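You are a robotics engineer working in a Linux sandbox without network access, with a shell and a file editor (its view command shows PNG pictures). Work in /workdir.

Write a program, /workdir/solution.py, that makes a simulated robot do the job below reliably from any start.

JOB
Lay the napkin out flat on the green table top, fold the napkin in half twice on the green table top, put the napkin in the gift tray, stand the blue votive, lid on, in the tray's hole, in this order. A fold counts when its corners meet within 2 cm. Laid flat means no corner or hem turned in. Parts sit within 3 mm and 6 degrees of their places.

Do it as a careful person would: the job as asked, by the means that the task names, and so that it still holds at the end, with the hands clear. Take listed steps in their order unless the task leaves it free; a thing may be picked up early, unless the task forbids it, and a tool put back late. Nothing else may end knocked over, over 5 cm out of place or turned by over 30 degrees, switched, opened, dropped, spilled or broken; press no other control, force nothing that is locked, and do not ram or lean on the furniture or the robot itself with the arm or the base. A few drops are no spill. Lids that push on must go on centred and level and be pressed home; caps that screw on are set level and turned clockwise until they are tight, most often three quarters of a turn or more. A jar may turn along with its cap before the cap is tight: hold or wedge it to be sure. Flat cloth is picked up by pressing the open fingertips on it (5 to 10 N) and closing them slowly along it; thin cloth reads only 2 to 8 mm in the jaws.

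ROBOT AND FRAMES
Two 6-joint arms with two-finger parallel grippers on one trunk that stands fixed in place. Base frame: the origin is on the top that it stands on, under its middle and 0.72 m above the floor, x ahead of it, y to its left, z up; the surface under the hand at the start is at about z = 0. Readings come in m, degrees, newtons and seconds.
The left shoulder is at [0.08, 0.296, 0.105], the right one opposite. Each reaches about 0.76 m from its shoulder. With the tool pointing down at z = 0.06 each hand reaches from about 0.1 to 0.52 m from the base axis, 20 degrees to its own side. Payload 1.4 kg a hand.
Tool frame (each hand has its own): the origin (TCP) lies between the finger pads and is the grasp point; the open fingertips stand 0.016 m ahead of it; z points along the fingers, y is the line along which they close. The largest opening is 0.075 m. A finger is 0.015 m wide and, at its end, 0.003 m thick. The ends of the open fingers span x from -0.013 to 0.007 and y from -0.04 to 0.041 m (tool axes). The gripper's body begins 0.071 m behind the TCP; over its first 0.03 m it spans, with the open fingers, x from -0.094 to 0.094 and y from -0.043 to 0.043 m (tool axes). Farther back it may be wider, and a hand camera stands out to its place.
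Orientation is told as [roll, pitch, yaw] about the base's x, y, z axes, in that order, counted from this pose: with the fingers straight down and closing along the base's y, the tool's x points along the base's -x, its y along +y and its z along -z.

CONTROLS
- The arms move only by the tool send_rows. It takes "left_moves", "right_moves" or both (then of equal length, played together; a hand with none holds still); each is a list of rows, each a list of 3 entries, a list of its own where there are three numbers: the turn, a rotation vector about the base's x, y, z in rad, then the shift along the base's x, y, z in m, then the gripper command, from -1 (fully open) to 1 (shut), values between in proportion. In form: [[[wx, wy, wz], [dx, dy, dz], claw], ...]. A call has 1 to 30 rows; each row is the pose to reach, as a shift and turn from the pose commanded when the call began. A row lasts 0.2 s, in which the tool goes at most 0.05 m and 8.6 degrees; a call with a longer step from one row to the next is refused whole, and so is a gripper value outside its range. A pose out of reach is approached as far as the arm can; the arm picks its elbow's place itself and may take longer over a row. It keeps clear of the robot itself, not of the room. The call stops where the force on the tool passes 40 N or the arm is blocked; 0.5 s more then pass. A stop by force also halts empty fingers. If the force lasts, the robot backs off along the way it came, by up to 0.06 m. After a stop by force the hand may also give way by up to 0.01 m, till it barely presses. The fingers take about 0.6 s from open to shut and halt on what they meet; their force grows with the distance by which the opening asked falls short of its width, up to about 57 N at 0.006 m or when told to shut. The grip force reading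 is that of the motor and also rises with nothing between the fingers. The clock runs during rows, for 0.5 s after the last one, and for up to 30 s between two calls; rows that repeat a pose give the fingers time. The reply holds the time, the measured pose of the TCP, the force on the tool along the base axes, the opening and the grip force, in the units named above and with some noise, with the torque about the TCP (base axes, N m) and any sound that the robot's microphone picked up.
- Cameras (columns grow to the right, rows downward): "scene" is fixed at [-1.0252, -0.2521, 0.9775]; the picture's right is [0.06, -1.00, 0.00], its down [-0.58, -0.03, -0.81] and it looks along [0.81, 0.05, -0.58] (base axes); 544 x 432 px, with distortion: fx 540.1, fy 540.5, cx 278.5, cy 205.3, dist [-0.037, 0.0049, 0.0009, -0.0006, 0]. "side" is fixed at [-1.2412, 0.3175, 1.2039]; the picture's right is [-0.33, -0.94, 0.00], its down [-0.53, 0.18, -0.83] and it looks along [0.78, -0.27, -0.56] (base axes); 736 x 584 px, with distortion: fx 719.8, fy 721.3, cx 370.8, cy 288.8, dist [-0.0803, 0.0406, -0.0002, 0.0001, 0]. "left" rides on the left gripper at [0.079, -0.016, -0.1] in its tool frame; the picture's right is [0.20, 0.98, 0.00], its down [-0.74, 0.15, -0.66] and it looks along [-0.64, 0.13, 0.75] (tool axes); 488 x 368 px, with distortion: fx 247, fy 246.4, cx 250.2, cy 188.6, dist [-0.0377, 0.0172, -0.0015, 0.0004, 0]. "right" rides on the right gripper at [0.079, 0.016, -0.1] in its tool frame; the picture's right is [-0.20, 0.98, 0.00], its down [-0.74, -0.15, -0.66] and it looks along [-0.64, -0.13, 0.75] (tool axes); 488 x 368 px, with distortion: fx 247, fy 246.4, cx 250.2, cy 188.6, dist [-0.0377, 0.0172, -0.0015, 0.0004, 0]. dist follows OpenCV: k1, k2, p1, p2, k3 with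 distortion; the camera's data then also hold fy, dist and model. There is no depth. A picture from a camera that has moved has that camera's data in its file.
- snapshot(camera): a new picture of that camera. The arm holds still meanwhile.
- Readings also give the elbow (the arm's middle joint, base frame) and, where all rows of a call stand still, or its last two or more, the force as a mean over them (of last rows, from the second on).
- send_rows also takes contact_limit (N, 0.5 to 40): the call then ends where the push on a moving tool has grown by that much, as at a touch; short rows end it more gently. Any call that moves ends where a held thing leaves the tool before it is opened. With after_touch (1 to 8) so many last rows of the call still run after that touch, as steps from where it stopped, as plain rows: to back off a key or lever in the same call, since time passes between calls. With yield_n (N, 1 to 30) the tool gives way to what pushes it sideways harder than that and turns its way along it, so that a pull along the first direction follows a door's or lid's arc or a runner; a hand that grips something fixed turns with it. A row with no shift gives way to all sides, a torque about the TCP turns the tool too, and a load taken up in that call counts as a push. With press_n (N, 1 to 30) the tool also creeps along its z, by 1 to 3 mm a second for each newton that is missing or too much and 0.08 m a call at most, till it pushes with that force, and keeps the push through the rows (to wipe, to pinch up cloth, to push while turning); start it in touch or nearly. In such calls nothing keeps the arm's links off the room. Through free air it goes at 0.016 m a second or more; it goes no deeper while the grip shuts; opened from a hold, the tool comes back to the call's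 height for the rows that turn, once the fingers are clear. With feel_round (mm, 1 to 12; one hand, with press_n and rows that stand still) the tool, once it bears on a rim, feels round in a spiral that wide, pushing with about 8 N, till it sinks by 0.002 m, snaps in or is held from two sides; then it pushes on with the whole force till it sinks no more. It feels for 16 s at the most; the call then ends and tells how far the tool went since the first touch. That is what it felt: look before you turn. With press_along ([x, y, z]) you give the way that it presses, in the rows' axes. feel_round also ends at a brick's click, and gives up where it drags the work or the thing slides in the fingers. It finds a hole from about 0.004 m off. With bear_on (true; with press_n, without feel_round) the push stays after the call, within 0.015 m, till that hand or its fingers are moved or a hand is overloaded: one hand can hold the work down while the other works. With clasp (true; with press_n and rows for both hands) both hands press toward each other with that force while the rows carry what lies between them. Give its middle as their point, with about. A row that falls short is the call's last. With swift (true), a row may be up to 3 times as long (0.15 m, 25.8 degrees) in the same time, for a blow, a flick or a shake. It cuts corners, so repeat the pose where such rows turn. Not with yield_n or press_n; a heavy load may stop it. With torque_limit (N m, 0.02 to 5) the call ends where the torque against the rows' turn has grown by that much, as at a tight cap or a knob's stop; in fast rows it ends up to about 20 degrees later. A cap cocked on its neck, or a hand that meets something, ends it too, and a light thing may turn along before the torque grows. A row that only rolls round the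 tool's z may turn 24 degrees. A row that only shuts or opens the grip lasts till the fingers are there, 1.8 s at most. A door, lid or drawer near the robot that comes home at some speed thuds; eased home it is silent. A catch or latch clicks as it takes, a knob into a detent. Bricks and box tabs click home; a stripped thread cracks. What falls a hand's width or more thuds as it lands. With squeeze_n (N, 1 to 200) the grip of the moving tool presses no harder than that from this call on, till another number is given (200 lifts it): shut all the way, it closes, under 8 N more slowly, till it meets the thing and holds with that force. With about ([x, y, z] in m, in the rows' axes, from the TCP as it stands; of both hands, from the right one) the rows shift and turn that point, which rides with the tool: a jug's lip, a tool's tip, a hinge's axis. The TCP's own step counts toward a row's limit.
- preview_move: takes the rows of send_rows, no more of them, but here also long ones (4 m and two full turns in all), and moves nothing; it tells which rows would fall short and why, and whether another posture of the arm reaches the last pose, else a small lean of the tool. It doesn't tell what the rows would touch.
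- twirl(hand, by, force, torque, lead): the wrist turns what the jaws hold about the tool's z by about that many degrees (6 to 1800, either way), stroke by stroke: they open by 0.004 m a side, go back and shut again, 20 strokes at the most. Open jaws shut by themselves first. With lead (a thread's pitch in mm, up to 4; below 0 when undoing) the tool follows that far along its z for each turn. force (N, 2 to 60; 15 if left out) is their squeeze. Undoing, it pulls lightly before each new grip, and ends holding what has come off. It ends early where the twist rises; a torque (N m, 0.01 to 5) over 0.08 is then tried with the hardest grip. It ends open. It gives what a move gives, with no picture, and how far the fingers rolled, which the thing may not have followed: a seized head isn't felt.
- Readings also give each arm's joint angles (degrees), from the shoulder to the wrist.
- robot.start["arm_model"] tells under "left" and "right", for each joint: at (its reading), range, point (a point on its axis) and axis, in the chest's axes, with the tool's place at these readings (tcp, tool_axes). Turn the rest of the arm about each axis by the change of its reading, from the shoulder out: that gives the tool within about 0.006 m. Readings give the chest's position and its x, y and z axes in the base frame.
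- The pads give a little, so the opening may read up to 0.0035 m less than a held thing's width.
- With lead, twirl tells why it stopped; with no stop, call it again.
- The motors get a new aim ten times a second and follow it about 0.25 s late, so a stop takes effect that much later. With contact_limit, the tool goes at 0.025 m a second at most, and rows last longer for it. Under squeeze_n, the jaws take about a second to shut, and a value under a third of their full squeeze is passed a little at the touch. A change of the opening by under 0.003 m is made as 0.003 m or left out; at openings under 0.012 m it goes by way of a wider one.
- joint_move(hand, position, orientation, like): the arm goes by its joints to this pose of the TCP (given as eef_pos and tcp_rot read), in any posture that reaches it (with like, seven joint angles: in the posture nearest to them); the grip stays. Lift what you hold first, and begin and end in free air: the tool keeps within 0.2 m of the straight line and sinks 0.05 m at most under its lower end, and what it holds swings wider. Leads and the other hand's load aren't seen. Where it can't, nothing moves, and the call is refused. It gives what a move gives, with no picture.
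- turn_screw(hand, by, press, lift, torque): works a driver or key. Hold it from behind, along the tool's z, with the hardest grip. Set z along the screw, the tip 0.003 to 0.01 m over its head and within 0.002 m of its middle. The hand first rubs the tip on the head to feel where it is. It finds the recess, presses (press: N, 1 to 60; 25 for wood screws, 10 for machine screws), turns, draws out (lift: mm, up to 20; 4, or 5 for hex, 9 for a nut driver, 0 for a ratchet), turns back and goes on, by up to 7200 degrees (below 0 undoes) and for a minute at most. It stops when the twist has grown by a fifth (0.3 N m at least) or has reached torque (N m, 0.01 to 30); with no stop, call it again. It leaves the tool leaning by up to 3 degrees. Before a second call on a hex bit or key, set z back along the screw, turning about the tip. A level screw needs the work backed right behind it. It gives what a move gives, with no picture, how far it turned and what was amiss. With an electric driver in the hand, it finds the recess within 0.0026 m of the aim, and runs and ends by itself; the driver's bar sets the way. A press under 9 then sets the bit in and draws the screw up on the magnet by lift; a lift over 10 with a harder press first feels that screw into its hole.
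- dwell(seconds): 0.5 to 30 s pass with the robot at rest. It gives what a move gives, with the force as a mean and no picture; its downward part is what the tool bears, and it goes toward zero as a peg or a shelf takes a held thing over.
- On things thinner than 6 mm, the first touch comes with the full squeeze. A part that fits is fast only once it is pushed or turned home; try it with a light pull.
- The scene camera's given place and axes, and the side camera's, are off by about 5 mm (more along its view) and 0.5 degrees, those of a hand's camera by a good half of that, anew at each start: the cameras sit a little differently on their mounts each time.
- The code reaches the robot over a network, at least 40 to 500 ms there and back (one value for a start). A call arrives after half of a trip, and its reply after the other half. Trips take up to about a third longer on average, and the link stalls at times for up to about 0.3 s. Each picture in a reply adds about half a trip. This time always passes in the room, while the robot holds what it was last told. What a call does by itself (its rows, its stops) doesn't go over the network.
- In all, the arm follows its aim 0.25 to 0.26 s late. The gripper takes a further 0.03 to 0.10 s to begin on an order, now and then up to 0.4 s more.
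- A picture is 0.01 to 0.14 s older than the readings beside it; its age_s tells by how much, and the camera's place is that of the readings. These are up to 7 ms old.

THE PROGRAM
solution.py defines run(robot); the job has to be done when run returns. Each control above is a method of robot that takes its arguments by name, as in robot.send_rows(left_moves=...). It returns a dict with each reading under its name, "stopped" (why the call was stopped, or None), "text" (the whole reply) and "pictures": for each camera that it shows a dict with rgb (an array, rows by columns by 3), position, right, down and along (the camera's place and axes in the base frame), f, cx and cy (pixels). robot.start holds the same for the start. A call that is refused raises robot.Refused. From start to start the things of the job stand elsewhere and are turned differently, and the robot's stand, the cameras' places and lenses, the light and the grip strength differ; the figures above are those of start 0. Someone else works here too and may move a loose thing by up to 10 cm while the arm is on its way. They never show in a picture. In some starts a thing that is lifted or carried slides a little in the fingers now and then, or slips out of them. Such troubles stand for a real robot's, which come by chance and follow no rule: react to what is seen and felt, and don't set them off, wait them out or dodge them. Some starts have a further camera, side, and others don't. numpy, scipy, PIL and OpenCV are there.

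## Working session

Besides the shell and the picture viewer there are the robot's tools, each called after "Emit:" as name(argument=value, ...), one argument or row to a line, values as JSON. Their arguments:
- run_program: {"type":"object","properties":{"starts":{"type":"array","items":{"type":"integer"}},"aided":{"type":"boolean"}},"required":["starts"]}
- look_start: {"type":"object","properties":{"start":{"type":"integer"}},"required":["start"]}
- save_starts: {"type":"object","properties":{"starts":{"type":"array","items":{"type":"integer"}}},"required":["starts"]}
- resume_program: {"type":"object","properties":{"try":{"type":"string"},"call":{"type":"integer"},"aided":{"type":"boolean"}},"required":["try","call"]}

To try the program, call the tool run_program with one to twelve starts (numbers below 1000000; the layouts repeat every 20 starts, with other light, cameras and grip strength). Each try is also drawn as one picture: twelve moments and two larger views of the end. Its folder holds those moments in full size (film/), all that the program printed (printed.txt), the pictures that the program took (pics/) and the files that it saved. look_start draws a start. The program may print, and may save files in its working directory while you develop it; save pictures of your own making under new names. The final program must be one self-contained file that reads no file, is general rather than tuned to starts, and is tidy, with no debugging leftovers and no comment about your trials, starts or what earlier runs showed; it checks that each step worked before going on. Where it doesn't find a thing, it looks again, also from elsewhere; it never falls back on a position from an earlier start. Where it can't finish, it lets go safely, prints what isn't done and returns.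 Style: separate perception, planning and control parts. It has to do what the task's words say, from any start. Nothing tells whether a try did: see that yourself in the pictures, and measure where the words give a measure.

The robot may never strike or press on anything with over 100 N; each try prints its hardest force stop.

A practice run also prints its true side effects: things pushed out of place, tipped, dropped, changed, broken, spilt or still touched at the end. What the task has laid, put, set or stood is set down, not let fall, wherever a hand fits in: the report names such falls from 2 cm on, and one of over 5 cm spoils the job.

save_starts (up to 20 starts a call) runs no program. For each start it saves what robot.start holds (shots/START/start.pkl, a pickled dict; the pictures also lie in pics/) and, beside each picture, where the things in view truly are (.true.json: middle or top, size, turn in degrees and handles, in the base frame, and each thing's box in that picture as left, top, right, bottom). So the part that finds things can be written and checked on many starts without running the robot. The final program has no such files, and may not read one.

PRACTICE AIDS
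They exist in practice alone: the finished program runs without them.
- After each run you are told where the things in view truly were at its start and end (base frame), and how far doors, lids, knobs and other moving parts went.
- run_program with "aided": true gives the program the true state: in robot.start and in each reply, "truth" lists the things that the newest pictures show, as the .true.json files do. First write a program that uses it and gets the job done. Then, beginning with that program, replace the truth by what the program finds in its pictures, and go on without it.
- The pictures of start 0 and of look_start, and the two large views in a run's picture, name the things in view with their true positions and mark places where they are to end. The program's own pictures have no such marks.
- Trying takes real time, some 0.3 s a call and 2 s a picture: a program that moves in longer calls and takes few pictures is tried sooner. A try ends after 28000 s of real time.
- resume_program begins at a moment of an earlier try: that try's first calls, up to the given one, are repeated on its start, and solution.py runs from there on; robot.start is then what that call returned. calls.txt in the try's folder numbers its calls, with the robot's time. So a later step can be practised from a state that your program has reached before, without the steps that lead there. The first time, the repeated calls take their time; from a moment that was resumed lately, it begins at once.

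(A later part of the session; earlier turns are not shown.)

```bash
cd /workdir && cat src/k_foldplan.py src/c_motion.py
```

```text
class Abreast:
    """Both hands on a line through `centre`, the left one ahead in the direction `line`, each closing across it.
    They lean `apart` (left, right), and `tilt` (left, right) makes the fingers point to the right of the line.
    With their cameras turned `inward`, hands that differ in tilt can be close together without leaning apart."""

    def __init__(self, centre, line, z, apart=0.0, tilt=0.0, inward=False):
        self.centre, self.line, self.z, self.inward = np.array(centre), line, z, inward
        self.apart, self.tilt = (dict(zip(HANDS, np.radians(np.broadcast_to(x, 2)))) for x in (apart, tilt))

    def axes(self, hand):
        along = at_height(heading(self.line), 0.0)
        yaw = self.line - np.pi * ((hand == "left") != self.inward)
        return turn(-self.tilt[hand] * along) @ turn(SIGN[hand] * self.apart[hand] * np.cross(UP, along)) @ tool_axes(yaw)

    def move(self, hand, gap):
        return Move(at_height(self.centre + SIGN[hand] * gap / 2 * heading(self.line), self.z), self.axes(hand))


class Fold:
    """A fold made from the middle: both hands pinch the cloth on the line of the fold and lift it till its two halves
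    hang side by side (`lift`), then draw it down onto the table (`lay`). The half on the trailing side ends on top."""

    FLICK = (0.02, 0.172), (0.144, 0.168), (0.214, 0.168), (0.123, 0.082), (0.06, 0.035), (0.022, 0.026), (0.0, 0.013)
    FLICK_SPEEDS = [0.69] * 4 + [0.15] * 2

    def __init__(self, places, openings, apart, stretch, inward=False):
        self.centre, self.line = (places["left"] + places["right"]) / 2, bearing(places["left"] - places["right"])
        self.gap, self.inward = np.linalg.norm(places["left"] - places["right"]) + stretch + 0.001, inward
        stand = Abreast(self.centre, self.line, 0.0, apart, 0.0, inward)
        self.pinches = {h: Pinch(places[h], stand.axes(h), opening, SIGN[h] * stretch * heading(self.line))
                        for h, opening in zip(HANDS, openings)}
        self.lift, self.lay, self.trail = [], [], 0.0

    def landing(self, end, trail, apart, tilts):
        """The stages from where the cloth hangs free to where the fold lies at `end`. The halves' ends curl outward when
        they leave the table and would land turned under, so a flick swings them out along `trail` as they come down."""
        self.trail = trail
        return [Abreast(end + run * heading(trail), trail + np.pi / 2, z, lean, tilt, self.inward)
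                for (run, z), lean, tilt in zip(self.FLICK, apart, tilts)]


def first_fold(corners):
    """For the flat napkin with these corners. The strip is laid with its open side away from the robot."""
    places = {}
    for hand, near, far in (("right", *corners[:2]), ("left", *corners[:1:-1])):
        hidden = SIDE - np.linalg.norm(near - far)       # in ripples, most of them in the near half
        places[hand] = far + unit(near - far) * (SIDE / 2 - 0.003 - 0.25 * hidden)
    across = unit(places["left"] - places["right"])
    fold = Fold({h: places[h] - SIGN[h] * 0.018 * across for h in HANDS}, (0.032, 0.032), 7, 0.007)
    top, *fold.lay = fold.landing(np.array([0.133, 0.0]), 0.0, (14, 14, 14, 12, 9, 7, 4), (10, 25, 38, 18, 5, 3, -2))
    fold.lift = [Abreast(fold.centre, fold.line, z, apart, tilt) for z, apart, tilt in ((0.1, 10, 0), (0.172, 14, 12))] + [top]
    return fold


def second_fold(corners):
    """For the strip with these corners. The right hand takes its open side, and the fold is laid toward the right."""
    along = unit(corners[3] - corners[0])       # the first fold's own line, which is to come to lie on itself
    middle, across = corners.mean(0) + 0.003 * along, left_of(along)
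    near, far = (crossing(middle, across, a, b - a) for a, b in (corners[::3], corners[1:3]))
    fold = Fold({"right": far + 0.025 * across, "left": near - 0.016 * across}, (0.032, 0.052), (0, -4), 0.0, inward=True)
    top, *fold.lay = fold.landing(np.array([0.19, -0.1]), np.radians(87), [0] * 7,
                                  [(-5, 34)] * 3 + [(-3, 37)] * 2 + [(0, 40), (0, 42)])
    fold.lift = [Abreast(fold.centre, fold.line, z, (0, -2), tilt, True) for z, tilt in ((0.09, (-3, 37)), (0.17, (-7, 33)))] + [top]
    return fold


class Delivery:
    """The folded napkin's way into the tray. One hand draws it by the side that faces the tray, low enough for the
    rest to trail: first by pressing on it (`slide`), till the wrist can keep its turn all the way, then in a pinch."""

    OPENING, INSET, OFF_MIDDLE = 0.06, 0.014, 0.012

    def __init__(self, arm, corners, tray):
        self.arm = arm
        middles = (corners + np.roll(corners, -1, 0)) / 2
        side = int(np.argmax(middles @ (tray.place[:2] - corners.mean(0))))
        along = unit(corners[(side + 1) % 4] - corners[side])
        ahead, away = -left_of(along), along * np.sign(along[0])
        self.yaw, self.start = bearing(ahead), middles[side] - self.INSET * ahead
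        gather = away * self.OPENING / 2
        self.pinch = Pinch(self.start + self.OFF_MIDDLE * away - gather, tool_axes(self.yaw), self.OPENING, gather)
        self.slide = None
        if abs(wrap(self.yaw - arm.facing(self.pinch.place))) > np.radians(112):
            way = self._way(tray)
            self.slide = Pinch(self.start, tool_axes(self.yaw + np.pi), self.OPENING)
            self.slide_end = Move(at_height(arm.chain.foot + [0.19, 0.0] - 0.025 * way, 0.0), tool_axes(bearing(-way)))

    def _way(self, tray):
        """The direction in which the napkin goes into the tray."""
        return tray.axes[:2, 0] * np.sign(tray.axes[:2, 0] @ heading(self.yaw))

    def _move(self, xy, z, way):
        outreach = np.linalg.norm(xy - self.arm.chain.foot)
        return Move(at_height(xy, z), tool_axes(bearing(way), way * 2.4 * max(outreach - 0.4, 0.0)))

    def _end(self, tray):
        way = self._way(tray)
        return tray.at(BED_MIDDLE)[:2] + 0.071 * way + self.OFF_MIDDLE * left_of(way) * np.sign(left_of(way)[0]), way

    def approach(self, tray):
        """Along the table to just before the tray."""
        end, way = self._end(tray)
        first = self.pinch.place + self.pinch.gather + 0.025 * heading(self.yaw)
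        return [self._move(first, 0.03, heading(self.yaw)), self._move(end - 0.36 * way + [0.02, 0.0], 0.05, way)]

    def entry(self, tray):
        """Over the rim and down into the compartment."""
        end, way = self._end(tray)
        return [self._move(end - run * way, z, way) for run, z in ((0.278, 0.08), (0.118, 0.08), (0.038, 0.045), (0.0, 0.016))]
class Move:
    """A goal for one hand: fingertip place, tool axes and opening; what is left out stays."""

    def __init__(self, point=None, axes=None, opening=None):
        self.point = None if point is None else np.asarray(point, float)
        self.axes, self.opening = axes, opening

    @classmethod
    def easy(cls, arm, point, yaw):
        """A move to the point with a yaw as near to that one as the wrist allows."""
        point = np.array(point, float)
        facing = arm.facing(point)
        return cls(point, arm.easy_axes(point, facing + np.clip(wrap(yaw - facing), -1.9, 1.9)))


class Motion:
    """Turns goals into rows, sends them and keeps track of what is commanded."""

    ROW_SHIFT, ROW_TURN, CALL_ROWS = 0.046, np.radians(8.2), 30
    SWIFT = 0.25        # above this speed, rows are three times as long

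    def __init__(self, robot, model):
        self.robot = robot
        self.reply = robot.start
        chest = np.array(robot.start["chest position"])
        self.arms = {h: Arm(model[h], chest) for h in HANDS}
        self.commanded = {h: self.read_joints(h) for h in HANDS}
        self.opening = {h: FULL_OPENING for h in HANDS}

    def reading(self, hand, name):
        return np.array(self.reply[f"{hand}_{name}"], float)

    def read_joints(self, hand):
        """The joint readings, refined by the TCP's reading, which has the finer steps."""
        chain = self.arms[hand].chain
        q = np.radians(self.reading(hand, "joint angles")[JOINTS])
        position, _, points, spins, _ = chain.state(q)
        J = np.cross(spins, position - points).T
        return q + J.T @ np.linalg.solve(J @ J.T + 0.005 * np.eye(3), self.reading(hand, "eef_pos") - position)

    def joints(self, hand):
        return self.read_joints(hand) + self.arms[hand].offset

    def aimed_joints(self, hand):
        return self.commanded[hand] + self.arms[hand].offset

    def tip(self, hand):
        return self.arms[hand].tip(self.joints(hand))

    def aim(self, hand):
        return self.arms[hand].tip(self.aimed_joints(hand))

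    def balls(self, hand):
        return self.arms[hand].balls(self.aimed_joints(hand))

    def plan(self, goals, speed=0.18, least_rows=1, start=None):
        """Rows (true joint angles, opening) for each hand along straight legs through its goals,
        and the worst miss on the way. The speed may be given for each leg."""
        goals = {h: g if isinstance(g, list) else [g] for h, g in goals.items()}
        latest = {h: self.aimed_joints(h) for h in HANDS} | (start or {})
        paths = {h: [(latest[h], self.opening[h])] for h in goals}
        wanted = {h: self.arms[h].tip(latest[h]) for h in goals}
        worst = 0.0
        for leg, pace in enumerate(np.broadcast_to(speed, max(len(g) for g in goals.values()))):
            legs, count, stride = {}, least_rows, 3 if pace > self.SWIFT else 1
            for hand, moves in goals.items():
                move = moves[leg] if leg < len(moves) else Move()
                point, axes = wanted[hand]
                end = (point if move.point is None else move.point, axes if move.axes is None else move.axes)
                axes_at, angle = self._swing(self.arms[hand], point, axes, *end)
                opening = paths[hand][-1][1]
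                legs[hand] = (point, end[0], axes_at, opening, opening if move.opening is None else move.opening)
                count = max(count, np.linalg.norm(end[0] - point) / (0.2 * pace), 1.05 * angle / (stride * self.ROW_TURN))
                wanted[hand] = end
            count, steps = int(np.ceil(count - 1e-6)), 2 * stride - 1       # long rows are solved in several steps
            for step in range(1, count * steps + 1):
                row, share = {}, step / (count * steps)
                for hand, (a, b, axes_at, open_a, open_b) in legs.items():
                    neighbour = self.arms[OTHER[hand]].balls(latest[OTHER[hand]])
                    latest[hand], miss = self.arms[hand].follow(a + (b - a) * share, axes_at(share), latest[hand], neighbour)
                    row[hand] = (latest[hand], open_a + (open_b - open_a) * share)
                    worst = max(worst, miss)
                if step % steps == 0:
                    self._append(paths, row, stride)
        return {h: p[1:] for h, p in paths.items()}, worst

    @staticmethod
    def _swing(arm, start, start_axes, end, end_axes):
        """The tool's axes along a leg, turning the way that the wrist's roll allows, and the angle."""
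        def split(point, axes):
            tilt = unit(np.cross(-UP, axes[:, 2])) * np.arccos(np.clip(-axes[2, 2], -1, 1))
            facing = arm.facing(point)
            return tilt, facing + wrap(yaw_of(axes) - facing)
        (tilt_a, yaw_a), (tilt_b, yaw_b) = split(start, start_axes), split(end, end_axes)

        def axes_at(share):
            return turn(tilt_a + (tilt_b - tilt_a) * share) @ tool_axes(yaw_a + (yaw_b - yaw_a) * share)
        return axes_at, float(np.hypot(np.linalg.norm(tilt_b - tilt_a), yaw_b - yaw_a))

    def _append(self, paths, row, stride=1):
        """Adds a row, in as many parts as the limits on one step ask for."""
        for parts in range(1, 200):
            shares = np.linspace(0, 1, parts + 1)
            steps = {h: np.array([paths[h][-1][0] + (q - paths[h][-1][0]) * s for s in shares]) for h, (q, _) in row.items()}
            poses = [self.arms[h].read_pose(steps[h]) for h in row]
            if all(np.linalg.norm(np.diff(p, axis=0), axis=1).max() <= stride * self.ROW_SHIFT
                   and np.linalg.norm(turn_vector(r[1:] @ np.swapaxes(r[:-1], 1, 2)), axis=1).max() <= stride * self.ROW_TURN
                   for p, r in poses):
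                break
        for hand, (_, opening) in row.items():
            before = paths[hand][-1][1]
            paths[hand] += list(zip(steps[hand][1:], before + (opening - before) * shares[1:]))

    def play(self, paths, rest=0, slack=0.018, **options):
        """Sends the rows; returns why they were stopped, or None. The tools may end `slack` off their aims."""
        paths = {h: p + [p[-1]] * rest for h, p in paths.items()}
        for first in range(0, len(next(iter(paths.values()))), self.CALL_ROWS):
            rows, part = {}, {h: p[first:first + self.CALL_ROWS] for h, p in paths.items()}
            for hand, path in part.items():
                arm = self.arms[hand]
                p0, r0 = arm.chain.pose(self.commanded[hand])
                poses = [(*arm.read_pose(q), opening) for q, opening in path]
                rows[f"{hand}_moves"] = [[turn_vector(r @ r0.T).tolist(), (p - p0).tolist(), claw_for(opening)]
                                         for p, r, opening in poses]
            self.reply = self.robot.send_rows(**rows, **options)
            stopped = self.reply["stopped"]
            for hand, path in part.items():
                self.commanded[hand] = path[-1][0] - self.arms[hand].offset
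                self.opening[hand] = path[-1][1]
                if "press_n" not in options and not stopped and self._astray(hand) > slack:
                    stopped = "fell short"
                if self.reply["stopped"] or "out of reach" in self.reply["text"]:
                    self.commanded[hand] = self.read_joints(hand)
                elif "press_n" in options:
                    self._keep_height(hand)
            if stopped:
                return stopped
        return None

    def _keep_height(self, hand):
        """A press leaves the command at the height where the tool has come to bear."""
        arm, (point, axes) = self.arms[hand], self.aim(hand)
        q = arm.follow(at_height(point, self.tip(hand)[0][2]), axes, self.aimed_joints(hand), None)[0]
        self.commanded[hand] = q - arm.offset

    def _astray(self, hand):
        (point, axes), (aim, aim_axes) = self.tip(hand), self.aim(hand)
        return max(np.linalg.norm(point - aim), 0.18 * np.linalg.norm(turn_vector(axes @ aim_axes.T)))

    def go(self, goals, speed=0.18, least_rows=1, **options):
        """Moves the fingertips along straight legs."""
        paths, miss = self.plan(goals, speed, least_rows)
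        if np.max(speed) > self.SWIFT:
            options["swift"] = True
        return "out of reach" if miss > options.get("slack", 0.015) else self.play(paths, **options)

    def travel(self, postures, opening=None, floor=0.085):
        """Moves hands through free air to postures, by a new way if they are held up. Returns why they did not get there."""
        for berths in ((0.035, 0.012), (0.05, 0.035, 0.012)):
            stopped = self._travel(postures, opening, floor, berths)
            self.commanded.update({h: self.read_joints(h) for h in postures if self._astray(h) > 0.006})
            if stopped != "fell short":
                break
        return stopped

    def _travel(self, postures, opening, floor, berths):
        """The hands rise first if they are low, and move at the same time where that is safe."""
        low = {h: Move(at_height(self.aim(h)[0], floor + 0.01)) for h in postures if self.aim(h)[0][2] < floor}
        rises = self.plan(low, speed=0.22)[0] if low else {}
        latest = {h: rises[h][-1][0] if h in rises else self.aimed_joints(h) for h in HANDS}
        for berth, order in itertools.product(berths, itertools.permutations(postures)):
            paths = self._in_turn(order, dict(latest), postures, opening, floor, berth)
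            if paths:
                break
        else:
            return "no way"
        if len(paths) == 2:
            (first, lead), (second, follow) = paths.items()
            for delay in range(0, len(lead) + 2, 2):
                paths = self._padded({first: lead, second: follow[:1] * delay + follow})
                q, others = (np.array([row[0] for row in paths[h]]) for h in (first, second))
                room = self.arms[first].room_beside(q, self.arms[second].balls(others))
                if room.min() > min(room[0], room[-1], berth) - 0.003:
                    break
        count = len(next(iter(rises.values()), []))
        return self.play({h: rises.get(h, path[:1] * count) + path[1:] for h, path in paths.items()}, rest=1)

    def _in_turn(self, order, latest, postures, opening, floor, berth):
        """The rows by which the hands reach their postures one after the other; None if there is no way."""
        paths = {h: [(latest[h], self.opening[h])] for h in order}
        for hand in order:
            neighbour = self.arms[OTHER[hand]].balls(latest[OTHER[hand]])
            route = self.arms[hand].route(latest[hand], postures[hand], neighbour, floor, berth)
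            if route is None:
                return None
            for via in route:
                self._append(paths, {hand: (via, self.opening[hand] if opening is None else opening)})
            latest[hand] = postures[hand]
        return paths

    @staticmethod
    def _padded(paths):
        count = max(len(path) for path in paths.values())
        return {h: path + path[-1:] * (count - len(path)) for h, path in paths.items()}
```

```bash
cd /workdir && cat src/i_cloth.py; cat lib/exp.py; cat /tmp/w/driver.py
```

```text
SIDE, LAYER = 0.312, 0.0022              # the napkin, and how thick a layer of it lies
STRIPE_PERIOD, STRIPE_WIDTH = 0.039, 0.0097


class TopView:
    """A picture laid onto a level plane, one cell a millimetre; x runs along the columns."""

    CELL = 0.001

    def __init__(self, view, centre, reach, z=0.001):
        self.view, self.z = view, z
        self.origin = np.asarray(centre[:2], float) - reach
        steps = np.arange(0, 2 * reach, self.CELL)
        self.points = np.dstack(np.meshgrid(steps + self.origin[0], steps + self.origin[1], [z]))
        self.pixels = view.project(self.points).astype(np.float32)
        self.seen = view.shows(self.pixels)
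        self.red, self.blue, self.light = (self.layer(x) for x in (view.colours.red, view.colours.blue, view.colours.light))

    def layer(self, image):
        return cv2.remap(image, self.pixels, None, cv2.INTER_LINEAR)

    def at(self, layer, xy):
        return sample_at(layer.astype(np.float32, copy=False), (np.asarray(xy) - self.origin) / self.CELL)

    def outline(self, mask):
        """The mask's outer contours, anticlockwise, with points a millimetre apart."""
        loops = []
        for contour in cv2.findContours(mask.astype(np.uint8), cv2.RETR_EXTERNAL, cv2.CHAIN_APPROX_NONE)[0]:
            if len(contour) > 40:
                points = ndimage.gaussian_filter1d(contour[::-1, 0] * self.CELL + self.origin, 1.2, axis=0, mode="wrap")
                arc = np.r_[0, np.cumsum(np.linalg.norm(np.diff(points, axis=0), axis=1))]
                even = np.arange(0, arc[-1], self.CELL)
                loops.append(np.c_[np.interp(even, arc, points[:, 0]), np.interp(even, arc, points[:, 1])])
        return loops


class Corner:
    """A pointed place of the cloth's outline. `sides` are the directions of its two edges, the
    cloth lying to the left of the first; `score` tells how much it looks like a corner of the napkin."""

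    def __init__(self, point, sides, score, hem=None, hemmed_side=None, eye=None):
        self.point, self.sides, self.score = point, sides, score
        self.hem, self.hemmed_side = hem, hemmed_side     # white hem or not; the side that the stripes run along
        self.eye = eye

    @property
    def inward(self):
        return unit(self.sides.sum(0))


class ClothView(TopView):
    """The napkin in one picture."""

    def __init__(self, view, centre, reach, open_table, z=0.001):
        super().__init__(view, centre, reach, z)
        self.seen &= open_table(self.points, view.place)
        self._mend_clipping()
        orange = (self.red > 0.5) & (self.blue > -0.45 * self.red) & self.seen
        orange = cv2.morphologyEx(orange.astype(np.uint8), cv2.MORPH_OPEN, np.ones((3, 3), np.uint8))
        near = cv2.distanceTransform(1 - orange, cv2.DIST_L2, 3) < 0.016 / self.CELL
        self.cloth = ndimage.binary_opening((self.red > 0.135) & near & self.seen, iterations=2)
        self.table = self.seen & (self.red < 0.135)
        self.area = self.cloth.sum() * self.CELL ** 2

    def _mend_clipping(self):
        """Where the picture clips, white stripes lose their hue, and glare on the table looks like them."""
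        level = self.layer(self.view.colours.brightest)
        disc = cv2.getStructuringElement(cv2.MORPH_ELLIPSE, (17, 17))
        glare = cv2.morphologyEx(((level > 226) & (self.red < 0.3)).astype(np.uint8), cv2.MORPH_OPEN, disc)
        glare = ndimage.binary_dilation(glare, iterations=6) & (self.red < 0.3)
        self.red = np.where(glare, 0.0, np.maximum(self.red, 0.25 * np.clip((level - 226) / 20, 0, 1))).astype(np.float32)

    def grain(self):
        """The stripes' direction, as complex numbers with four times its angle, so that along and across are alike."""
        slope = sum(ndimage.gaussian_filter(self.red, 1.5, order) * part for order, part in (((0, 1), 1), ((1, 0), 1j)))
        return slope ** 4 / (np.abs(slope) ** 2 + 1e-12) * ndimage.binary_erosion(self.cloth, iterations=6)

    def edge_line(self, points):
        """A point and the direction of the line through a piece of outline, and how far the piece strays from it."""
        along = unit(points[-1] - points[0])
        outward, steps = np.array([along[1], -along[0]]), np.arange(-0.005, 0.0041, 0.0005)
        points = points + half_way(self.at(self.red, points[:, None] + steps[:, None] * outward), steps)[:, None] * outward
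        middle = points.mean(0)
        direction = np.linalg.svd(points - middle, full_matrices=False)[2][0]
        direction *= np.sign(direction @ along)
        return middle, direction, float(np.std((points - middle) @ left_of(direction)))

    def corners(self):
        found = []
        for loop in self.outline(self.cloth):
            ahead, behind = np.roll(loop, -11, 0) - loop, np.roll(loop, 11, 0) - loop
            angle = (np.arctan2(behind[:, 1], behind[:, 0]) - np.arctan2(ahead[:, 1], ahead[:, 0])) % (2 * np.pi)
            for i in np.nonzero((angle == ndimage.minimum_filter1d(angle, 21, mode="wrap")) & (angle < np.radians(135)))[0]:
                around = np.roll(loop, 30 - i, 0)[:61]
                outside = loop[i] + 0.006 * np.array([heading(a) for a in np.linspace(0, 6.28, 12)])
                if len(around) == 61 and self.at(self.seen, outside).min() > 0.5:
                    found.append(self._judge(around))
        return sorted(found, key=lambda c: -c.score)

    def _judge(self, around):
        """The corner at the middle of 61 points of outline."""
        (a, first, stray_a), (b, second, stray_b) = self.edge_line(around[35:50]), self.edge_line(around[11:26])
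        sides, apex = np.array([first, -second]), around[30]
        angle = (bearing(sides[1]) - bearing(sides[0])) % (2 * np.pi)
        point = apex
        if np.radians(50) < angle < np.radians(140):
            point = crossing(a, first, b, second)
        blunt = max((apex - point) @ unit(sides.sum(0)) - 0.003, 0.0)
        if blunt > 0.003:
            point = apex
        steps = np.arange(0.003, 0.046, 0.0015)
        u, v = np.meshgrid(steps, steps, indexing="ij")
        patch = point + u[..., None] * sides[0] + v[..., None] * sides[1]
        red = self.at(self.red, patch)
        whiteness = np.clip((np.percentile(red, 75) * 0.93 - red) / 0.36, 0, 1)
        weight = np.exp(-(u * u + v * v) / (2 * 0.02 ** 2)) * self.at(self.seen, patch)
        missing = np.average(red < 0.135, weights=weight + 1e-9)
        fits = []
        for hemmed_side, depth in enumerate((v, u)):
            for hem in (True, False):
                phase = wrap((depth if hem else -depth) - STRIPE_WIDTH / 2, STRIPE_PERIOD)
                phase = np.where(hem | (depth > STRIPE_WIDTH), phase, 1.0)
                white = np.clip((STRIPE_WIDTH / 2 - np.abs(phase)) / 0.004 + 0.5, 0, 1)
                fits.append((np.average(np.abs(white - whiteness), weights=weight + 1e-9), hem, hemmed_side))
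        misfit, hem, hemmed_side = min(fits)
        faults = np.array([(angle - np.pi / 2) / np.radians(14), blunt / 0.002, max(stray_a, stray_b) / 0.0009,
                           misfit / 0.2, missing / 0.2])
        corner = Corner(point, sides, float(1 / (1 + 0.25 * faults @ faults) ** 2), hem, hemmed_side, self.view.place)
        corner.faults = faults
        return corner


class ClothMap:
    """The napkin as several pictures show it together."""

    def __init__(self, centre, reach, open_table):
        self.centre, self.reach, self.open_table = centre, reach, open_table
        self.views = []

    def add(self, view):
        latest = ClothView(view, self.centre, self.reach, self.open_table)
        self.views.append(latest)
        self.table = np.any([v.table for v in self.views], axis=0)
        self.cloth = np.any([v.cloth for v in self.views], axis=0) & ~self.table
        if self.cloth.any():
            self.cloth &= largest_part(ndimage.binary_dilation(self.cloth, iterations=25))
        self.points = latest.points[self.cloth]
        self.area = self.cloth.sum() * latest.CELL ** 2

    def unseen_rim(self):
        """Points next to the cloth that no picture has shown yet."""
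        grid = self.views[0]
        rim = ndimage.binary_dilation(self.cloth, iterations=10) & ~np.any([v.seen for v in self.views], axis=0)
        points = grid.points[rim]
        return points[self.open_table(points, np.array([0.2, 0.0, 1.0]))]

    def corners(self):
        """All pictures' corners, best first, each only once."""
        kept = []
        for corner in sorted((c for v in self.views for c in v.corners()), key=lambda c: -c.score):
            if all(np.linalg.norm(corner.point - k.point) > 0.014 for k in kept):
                kept.append(corner)
        return kept

    @property
    def squarish(self):
        return self.area > 0.68 * SIDE ** 2 and self.rectangle()[1] > 0.78

    def square_corners(self):
        """The four corners of a napkin that lies nearly open, judged also by how well they fill out its quadrangle."""
        box, points, seen, found = self.quadrangle(), self.points[:, :2], self.corners(), []
        for i, vertex in enumerate(box):
            sides = np.array([unit(box[(i + 1) % 4] - vertex), unit(box[i - 1] - vertex)])
            depth = (points - vertex) @ unit(sides.sum(0))
            tip = points[depth < depth.min() + 0.002].mean(0)
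            fill = 1 / (1 + (max(depth.min(), 0.0) / 0.012) ** 2)
            near = [c for c in seen if np.linalg.norm(c.point - tip) < 0.014 or c.score > 0.5 and np.linalg.norm(c.point - vertex) < 0.07]
            if near and near[0].score > 0.5:
                found.append(near[0])
            else:
                found.append(Corner(tip, sides, fill * (0.5 + 0.6 * (near[0].score if near else 0.0))))
        return found

    def edge_likeness(self, start, end):
        """From 0 to 1: whether the cloth lies to the left of that line, with its stripes along or across it."""
        along = unit(end - start)
        share, depth = ((self.views[0].points[..., :2] - start) @ direction for direction in (along, left_of(along)))
        band = self.cloth & (depth > 0.0) & (depth < 0.05) & (share > 0.0) & (share < np.linalg.norm(end - start))
        grain = np.concatenate([view.grain()[band] for view in self.views])
        square = np.real(grain.sum() * np.exp(-4j * bearing(along))) / (np.abs(grain).sum() + 1e-9)
        return np.interp(square, [-0.5, 0.3], [0.4, 1.0]) * np.mean(depth[self.cloth] > -0.02) ** 1.5

    def edge_from(self, corner, side):
        """The outline from a corner on, along one of its sides, for as long as it leads away from it."""
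        loops = self.views[0].outline(self.cloth)
        if not loops:
            return np.zeros((0, 2))
        loop = min(loops, key=lambda points: np.linalg.norm(points - corner.point, axis=1).min())[::1 - 2 * side]
        points = np.roll(loop, -np.argmin(np.linalg.norm(loop - corner.point, axis=1)), 0)[:340]
        distance = np.linalg.norm(points - corner.point, axis=1)
        astray = np.nonzero((np.maximum.accumulate(distance) > distance + 0.006)
                            | (distance < 0.8 * np.arange(len(points)) * TopView.CELL - 0.012))[0]
        return points[:astray[0]] if len(astray) else points

    def has_moved(self, view, tolerance):
        """Whether a new picture shows bare table well inside the cloth's outline."""
        inside = cv2.distanceTransform(self.cloth.astype(np.uint8), cv2.DIST_L2, 3) > tolerance / TopView.CELL
        seen = ClothView(view, self.centre, self.reach, self.open_table)
        steep = np.linalg.norm(seen.points - view.place, axis=-1) < 1.7 * view.place[2]
        return np.sum(inside & steep & seen.table) > 300

    def rectangle(self):
        """The smallest rectangle round the cloth: its corners, anticlockwise, and the share that the cloth fills."""
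        box = cv2.boxPoints(cv2.minAreaRect(self.points[:, :2].astype(np.float32) * 1000)).astype(float) / 1000
        box = box[np.argsort([bearing(p - box.mean(0)) for p in box])]
        return box, self.area / np.prod(np.linalg.norm(box[1:3] - box[:2], axis=1) + TopView.CELL)

    def side_points(self, start, end):
        """Points of the outline near that side of the rectangle as the pictures show them, and how much each is to be trusted."""
        outward, depths = -left_of(unit(end - start)), np.arange(-0.004, 0.04, 0.001)
        thickness, steps = LAYER * min(SIDE ** 2 / self.area, 4), np.arange(-0.005, 0.0041, 0.0005)
        points, weights = [], []
        for station, view in itertools.product(np.linspace(start, end, 36)[3:-3], self.views):
            inside = view.at(self.cloth, station - depths[:, None] * outward) > 0.5
            line = station + (np.arange(0.012, -0.008, -0.001) - depths[np.argmax(inside)])[:, None] * outward
            cloth = view.at(view.cloth, line) > 0.5
            if inside.any() and cloth.any() and not cloth[0] and view.at(view.seen, line[3:]).min() > 0.5:
                edge = line[np.argmax(cloth)]
                slant = (edge - view.view.place[:2]) @ outward / view.view.place[2]
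                shift = half_way(view.at(view.red, edge + steps[:, None] * outward)[None], steps)[0]
                points.append(edge + (shift - thickness * max(slant, 0.0)) * outward)
                weights.append(1 / (1 + (slant / 0.25) ** 2) ** 2)
        return np.array(points), np.array(weights)

    def side_line(self, start, end):
        """A point and the direction of the line along the outline near that side of the rectangle."""
        along, (points, weights) = unit(end - start), self.side_points(start, end)
        if len(points) < 8:
            return start, along
        run, depth, misses = (points - start) @ along, (points - start) @ left_of(along), 0.0
        for _ in range(6):
            slope, offset = np.polyfit(run, depth, 1, w=np.sqrt(weights / np.hypot(misses, 0.001)))
            misses = depth - slope * run - offset
        return start + offset * left_of(along), unit(along + slope * left_of(along))

    def quadrangle(self):
        """Where the lines along the cloth's four sides meet: near right, far right, far left, near left."""
        box = self.rectangle()[0]
        lines = [self.side_line(start, end) for start, end in zip(box, np.roll(box, -1, 0))]
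        return np.array([crossing(*lines[i - 1], *lines[i]) for i in range(4)])
"""development wrappers: logging of every step"""
from dev import *
import dev
L,Rr=HANDS
class Spy:
    def __init__(s,rb): s.rb=rb;s.start=rb.start;s.Refused=rb.Refused;s.n=0
    def __getattr__(s,k):
        f=getattr(s.rb,k)
        def g(**o):
            r=f(**o);s.n+=1
            st=r.get('stopped');short=[l for l in r.get('text','').split('\n') if 'short' in l or 'keep' in l or 'sound' in l.lower()]
            if (st and 'contact_limit' not in o) or short: log('   !',k,r.get('clock'),(st or '')[:160],[x[:200] for x in short])
            return r
        return g
def wrapm(obj,name,after,before=None):
    f=getattr(obj,name)
    def g(*a,**k):
        if before:before(*a,**k)
        r=f(*a,**k)
        if after:after(r,*a,**k)
        return r
    setattr(obj,name,g)
def mm(x):return (1000*np.asarray(x)).round().astype(int).tolist()
def spread_of(P): return round(1000*cdist(P[:,:2],P[:,:2]).max())
def fold_gaps(P):
    d=np.linalg.norm(P[:,:2]-np.roll(P,-1,0)[:,:2],axis=1);return mm(d[::2] if d[::2].sum()<d[1::2].sum() else d[1::2])
def setup(robot,resume=None):
    st=robot.start;spy=Spy(robot);m=Motion(spy,MODEL)
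    if st['clock']>0:
        K=pickle.load(open(f'/workdir/runs/{resume}/calib.pkl','rb'))
        for h in HANDS:
            o=m.reply[h+'_opening'];m.opening[h]=0 if o<.012 else o
        e=DevEyes.__new__(DevEyes);e.motion=m;e.shots=[];e.tag='';e.truth=st.get('truth');e.tints,room,e.calibration=K
        e.cameras=e.calibration.cameras;e.room=Room(room.table_back,[a.chain.foot for a in m.arms.values()])
        for h,a in e.calibration.arms.items():m.arms[h].offset,m.arms[h].base,m.arms[h].room=a.offset,a.base,e.room
        e.calibration.arms=m.arms
    else: e=DevEyes(m,st)
    J=Job(m,e);H=J.hands;P=J.parts;n=[0];clock=lambda:f"t{m.reply['clock']:.0f} #{spy.n}";K={};J.K=K;J.clock=clock
    def tr(r,c):
        for t in e.truth or []:
            if 'centre' in t:K[t['name'][-3:]]=t
    wrapm(e,'picture',tr)
    def pre(*a,**k): e.tag=f's{n[0]}';n[0]+=1
    def sv(M,*a,**k):
        pickle.dump((e.tints,e.room,e.calibration),open('calib.pkl','wb'));T=K.get('kin');cs=M.corners();out=[]
        for c in cs:
            t='-'
            if T:
                Q=np.array(T['own_corners']);G=c.eye+(Q-c.eye)*((c.eye[2]-.001)/(c.eye[2]-Q[:,2:]));d=np.linalg.norm(G[:,:2]-c.point,axis=1)
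                if d.min()<.012:t=int(d.argmin())
            if c.score>.2 or t!='-':out.append(f"{c.score:.2f}{'W' if c.hem else 'O'}{c.hemmed_side}:{t}")
        box=M.quadrangle()
        log('SURVEY',e.tag,clock(),'views',len(M.views),'area %.2f'%(M.area/SIDE**2),mm(np.linalg.norm(box-np.roll(box,-1,0),axis=1)),T and T['lies_open'],*out)
        if T:Q=np.array(T['own_corners']);log('    true',mm(Q),mm(np.linalg.norm(Q-np.roll(Q,-1,0),axis=1)),spread_of(Q))
        e.tag='close'
    wrapm(J,'survey',sv,pre)
    def pl(r,ps,*a):
        for h,p in ps.items():log('   pinch',h[0],clock(),mm(p.place),'lean %.0f yaw %.0f'%(np.degrees(np.arcsin(p.axes[2,0])),np.degrees(yaw_of(p.axes))),'tip',mm(m.tip(h)[0]),m.reply[h+'_opening'],'OK' if r else 'FAIL')
    wrapm(H,'pinch',pl)
    wrapm(H,'look_again',lambda r,h,*a:r or log('   moved',h));wrapm(H,'hover',lambda r,ps:r or log('   no hover'))
    def sp(s,*a):
        log('SPREAD',''.join('C' if x.corner else 'p' for x in s.holds),'promise %.2f whole %d trail %.0f cost %.2f'%(s.promise,s.whole,s.lay.trail,s.carry.cost),
            [mm(x.point) for x in s.holds],'askew',[round(np.degrees(wrap(yaw_of(s.carry.take[h].axes)+np.pi/2-x.line,np.pi))) for h,x in zip(s.lay.hands,s.holds)])
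    wrapm(H,'spread',lambda r,*a:r or log(' spread FAILED',clock()),sp)
    def top(r,stages,**k):
        if k.get('rest')==5 and J.diagnose:
            e.tag='hang'+str(n[0]-1);e.picture('scene');e.tag='close';T=K.get('kin');T and log('   hang',mm(T['own_corners']),'gap',mm(H.gap()),m.reply['left_opening'],m.reply['right_opening'])
    J.diagnose=True;wrapm(H,'through',top)
    def pr(r,moves,force,**k):
        for h in moves:
            if 'squeeze_n' in k and not H.holds_cloth(h):
                log('   EMPTY',h,mm(m.tip(h)[0]),m.reply[h+'_opening'],m.reply[h+'_force'])
                if J.diagnose:e.tag='empty';e.picture(h);e.tag='close'
    wrapm(H,'press',pr)
    wrapm(H,'streak',lambda r,*a:log(' streak done',r,clock()),lambda h,*a:log('STREAK',h))
    wrapm(H,'fold',lambda r,*a:log(' fold done',r,clock()),lambda *a:log('FOLD',clock()))
    wrapm(H,'deliver',lambda r,*a:log(' deliver done',r,clock()),lambda *a:log('DELIVER',clock()))
    wrapm(H,'through',lambda r,st,**k:r or 'contact_limit' in k or log('   through failed',m.reply['left_opening'],m.reply['right_opening'],mm(m.tip(L)[0]),mm(m.tip(Rr)[0])))
    def gl(r,goals,*a,**k):
        if r and 'contact_limit' not in k:log('   go:',r[:60],{h[0]:mm(m.aim(h)[0]) for h in goals})
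        if k.get('contact_limit')==7:log('   stretch',bool(r),mm(m.tip(L)[0]-m.tip(Rr)[0]),m.reply['left_force'],m.reply['right_force'])
    wrapm(m,'go',gl);wrapm(m,'travel',lambda r,h,*a,**k:r and log('   travel:',list(h),r[:60]))
    def st(tag,r=None):log('  ',tag,clock(),r,'tip',mm(m.tip(Rr)[0]),m.reply['right_opening'],*[f"{k} {mm(K[k]['centre'])} {K[k]['tilt']}" for k in('lid','dle') if k in K])
    wrapm(P,'search',lambda r,name,*a:st('found '+name,mm(r[0].place)),lambda name,*a:setattr(e,'tag','find'+name[0]))
    wrapm(P,'take',lambda r,*a:st('took',r and mm(r.place)),lambda *a:setattr(e,'tag','take'))
    wrapm(P,'carry',lambda r,*a:r or st('carry failed'))
    wrapm(P,'lower',lambda r,*a:st('lowered',(mm(r[0].place),None if r[1] is None else mm(r[1]))),lambda *a:setattr(e,'tag','lower'))
    wrapm(P,'seat',lambda r,h,held,place,*a:st('seated',(r,mm(P.height(h,held)-place[2]))),lambda *a:setattr(e,'tag','seat'))
    wrapm(P,'set_back',lambda r,*a:st('set back'))
    return J
import sys; sys.path.insert(0,'/workdir/lib')
from x import *
import traceback
def run(robot):
    J=setup(robot);m,H=J.motion,J.hands
    C=lambda:np.array(J.K['kin']['own_corners'])
    try:
        n=J.flatten(J.survey_anew());log('FLAT',J.lies_flat(n),J.K['kin']['lies_open'],J.clock())
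        if n.area>.85*SIDE**2:
            ok,n=J.fold(first_fold,n);log('FOLD1',ok,fold_gaps(C()),mm(n.quadrangle()),J.clock())
            if ok:ok,n=J.fold(second_fold,n);log('FOLD2',ok,spread_of(C()),mm(n.quadrangle()),J.clock())
            if ok:
                ok=J.put_in_tray(n);J.eyes.tag='tray';J.eyes.look({Rr:disc_points(J.tray.place,.17)});log('TRAY',ok,spread_of(C()),mm(C()),J.clock())
    except Exception: log(traceback.format_exc())
```

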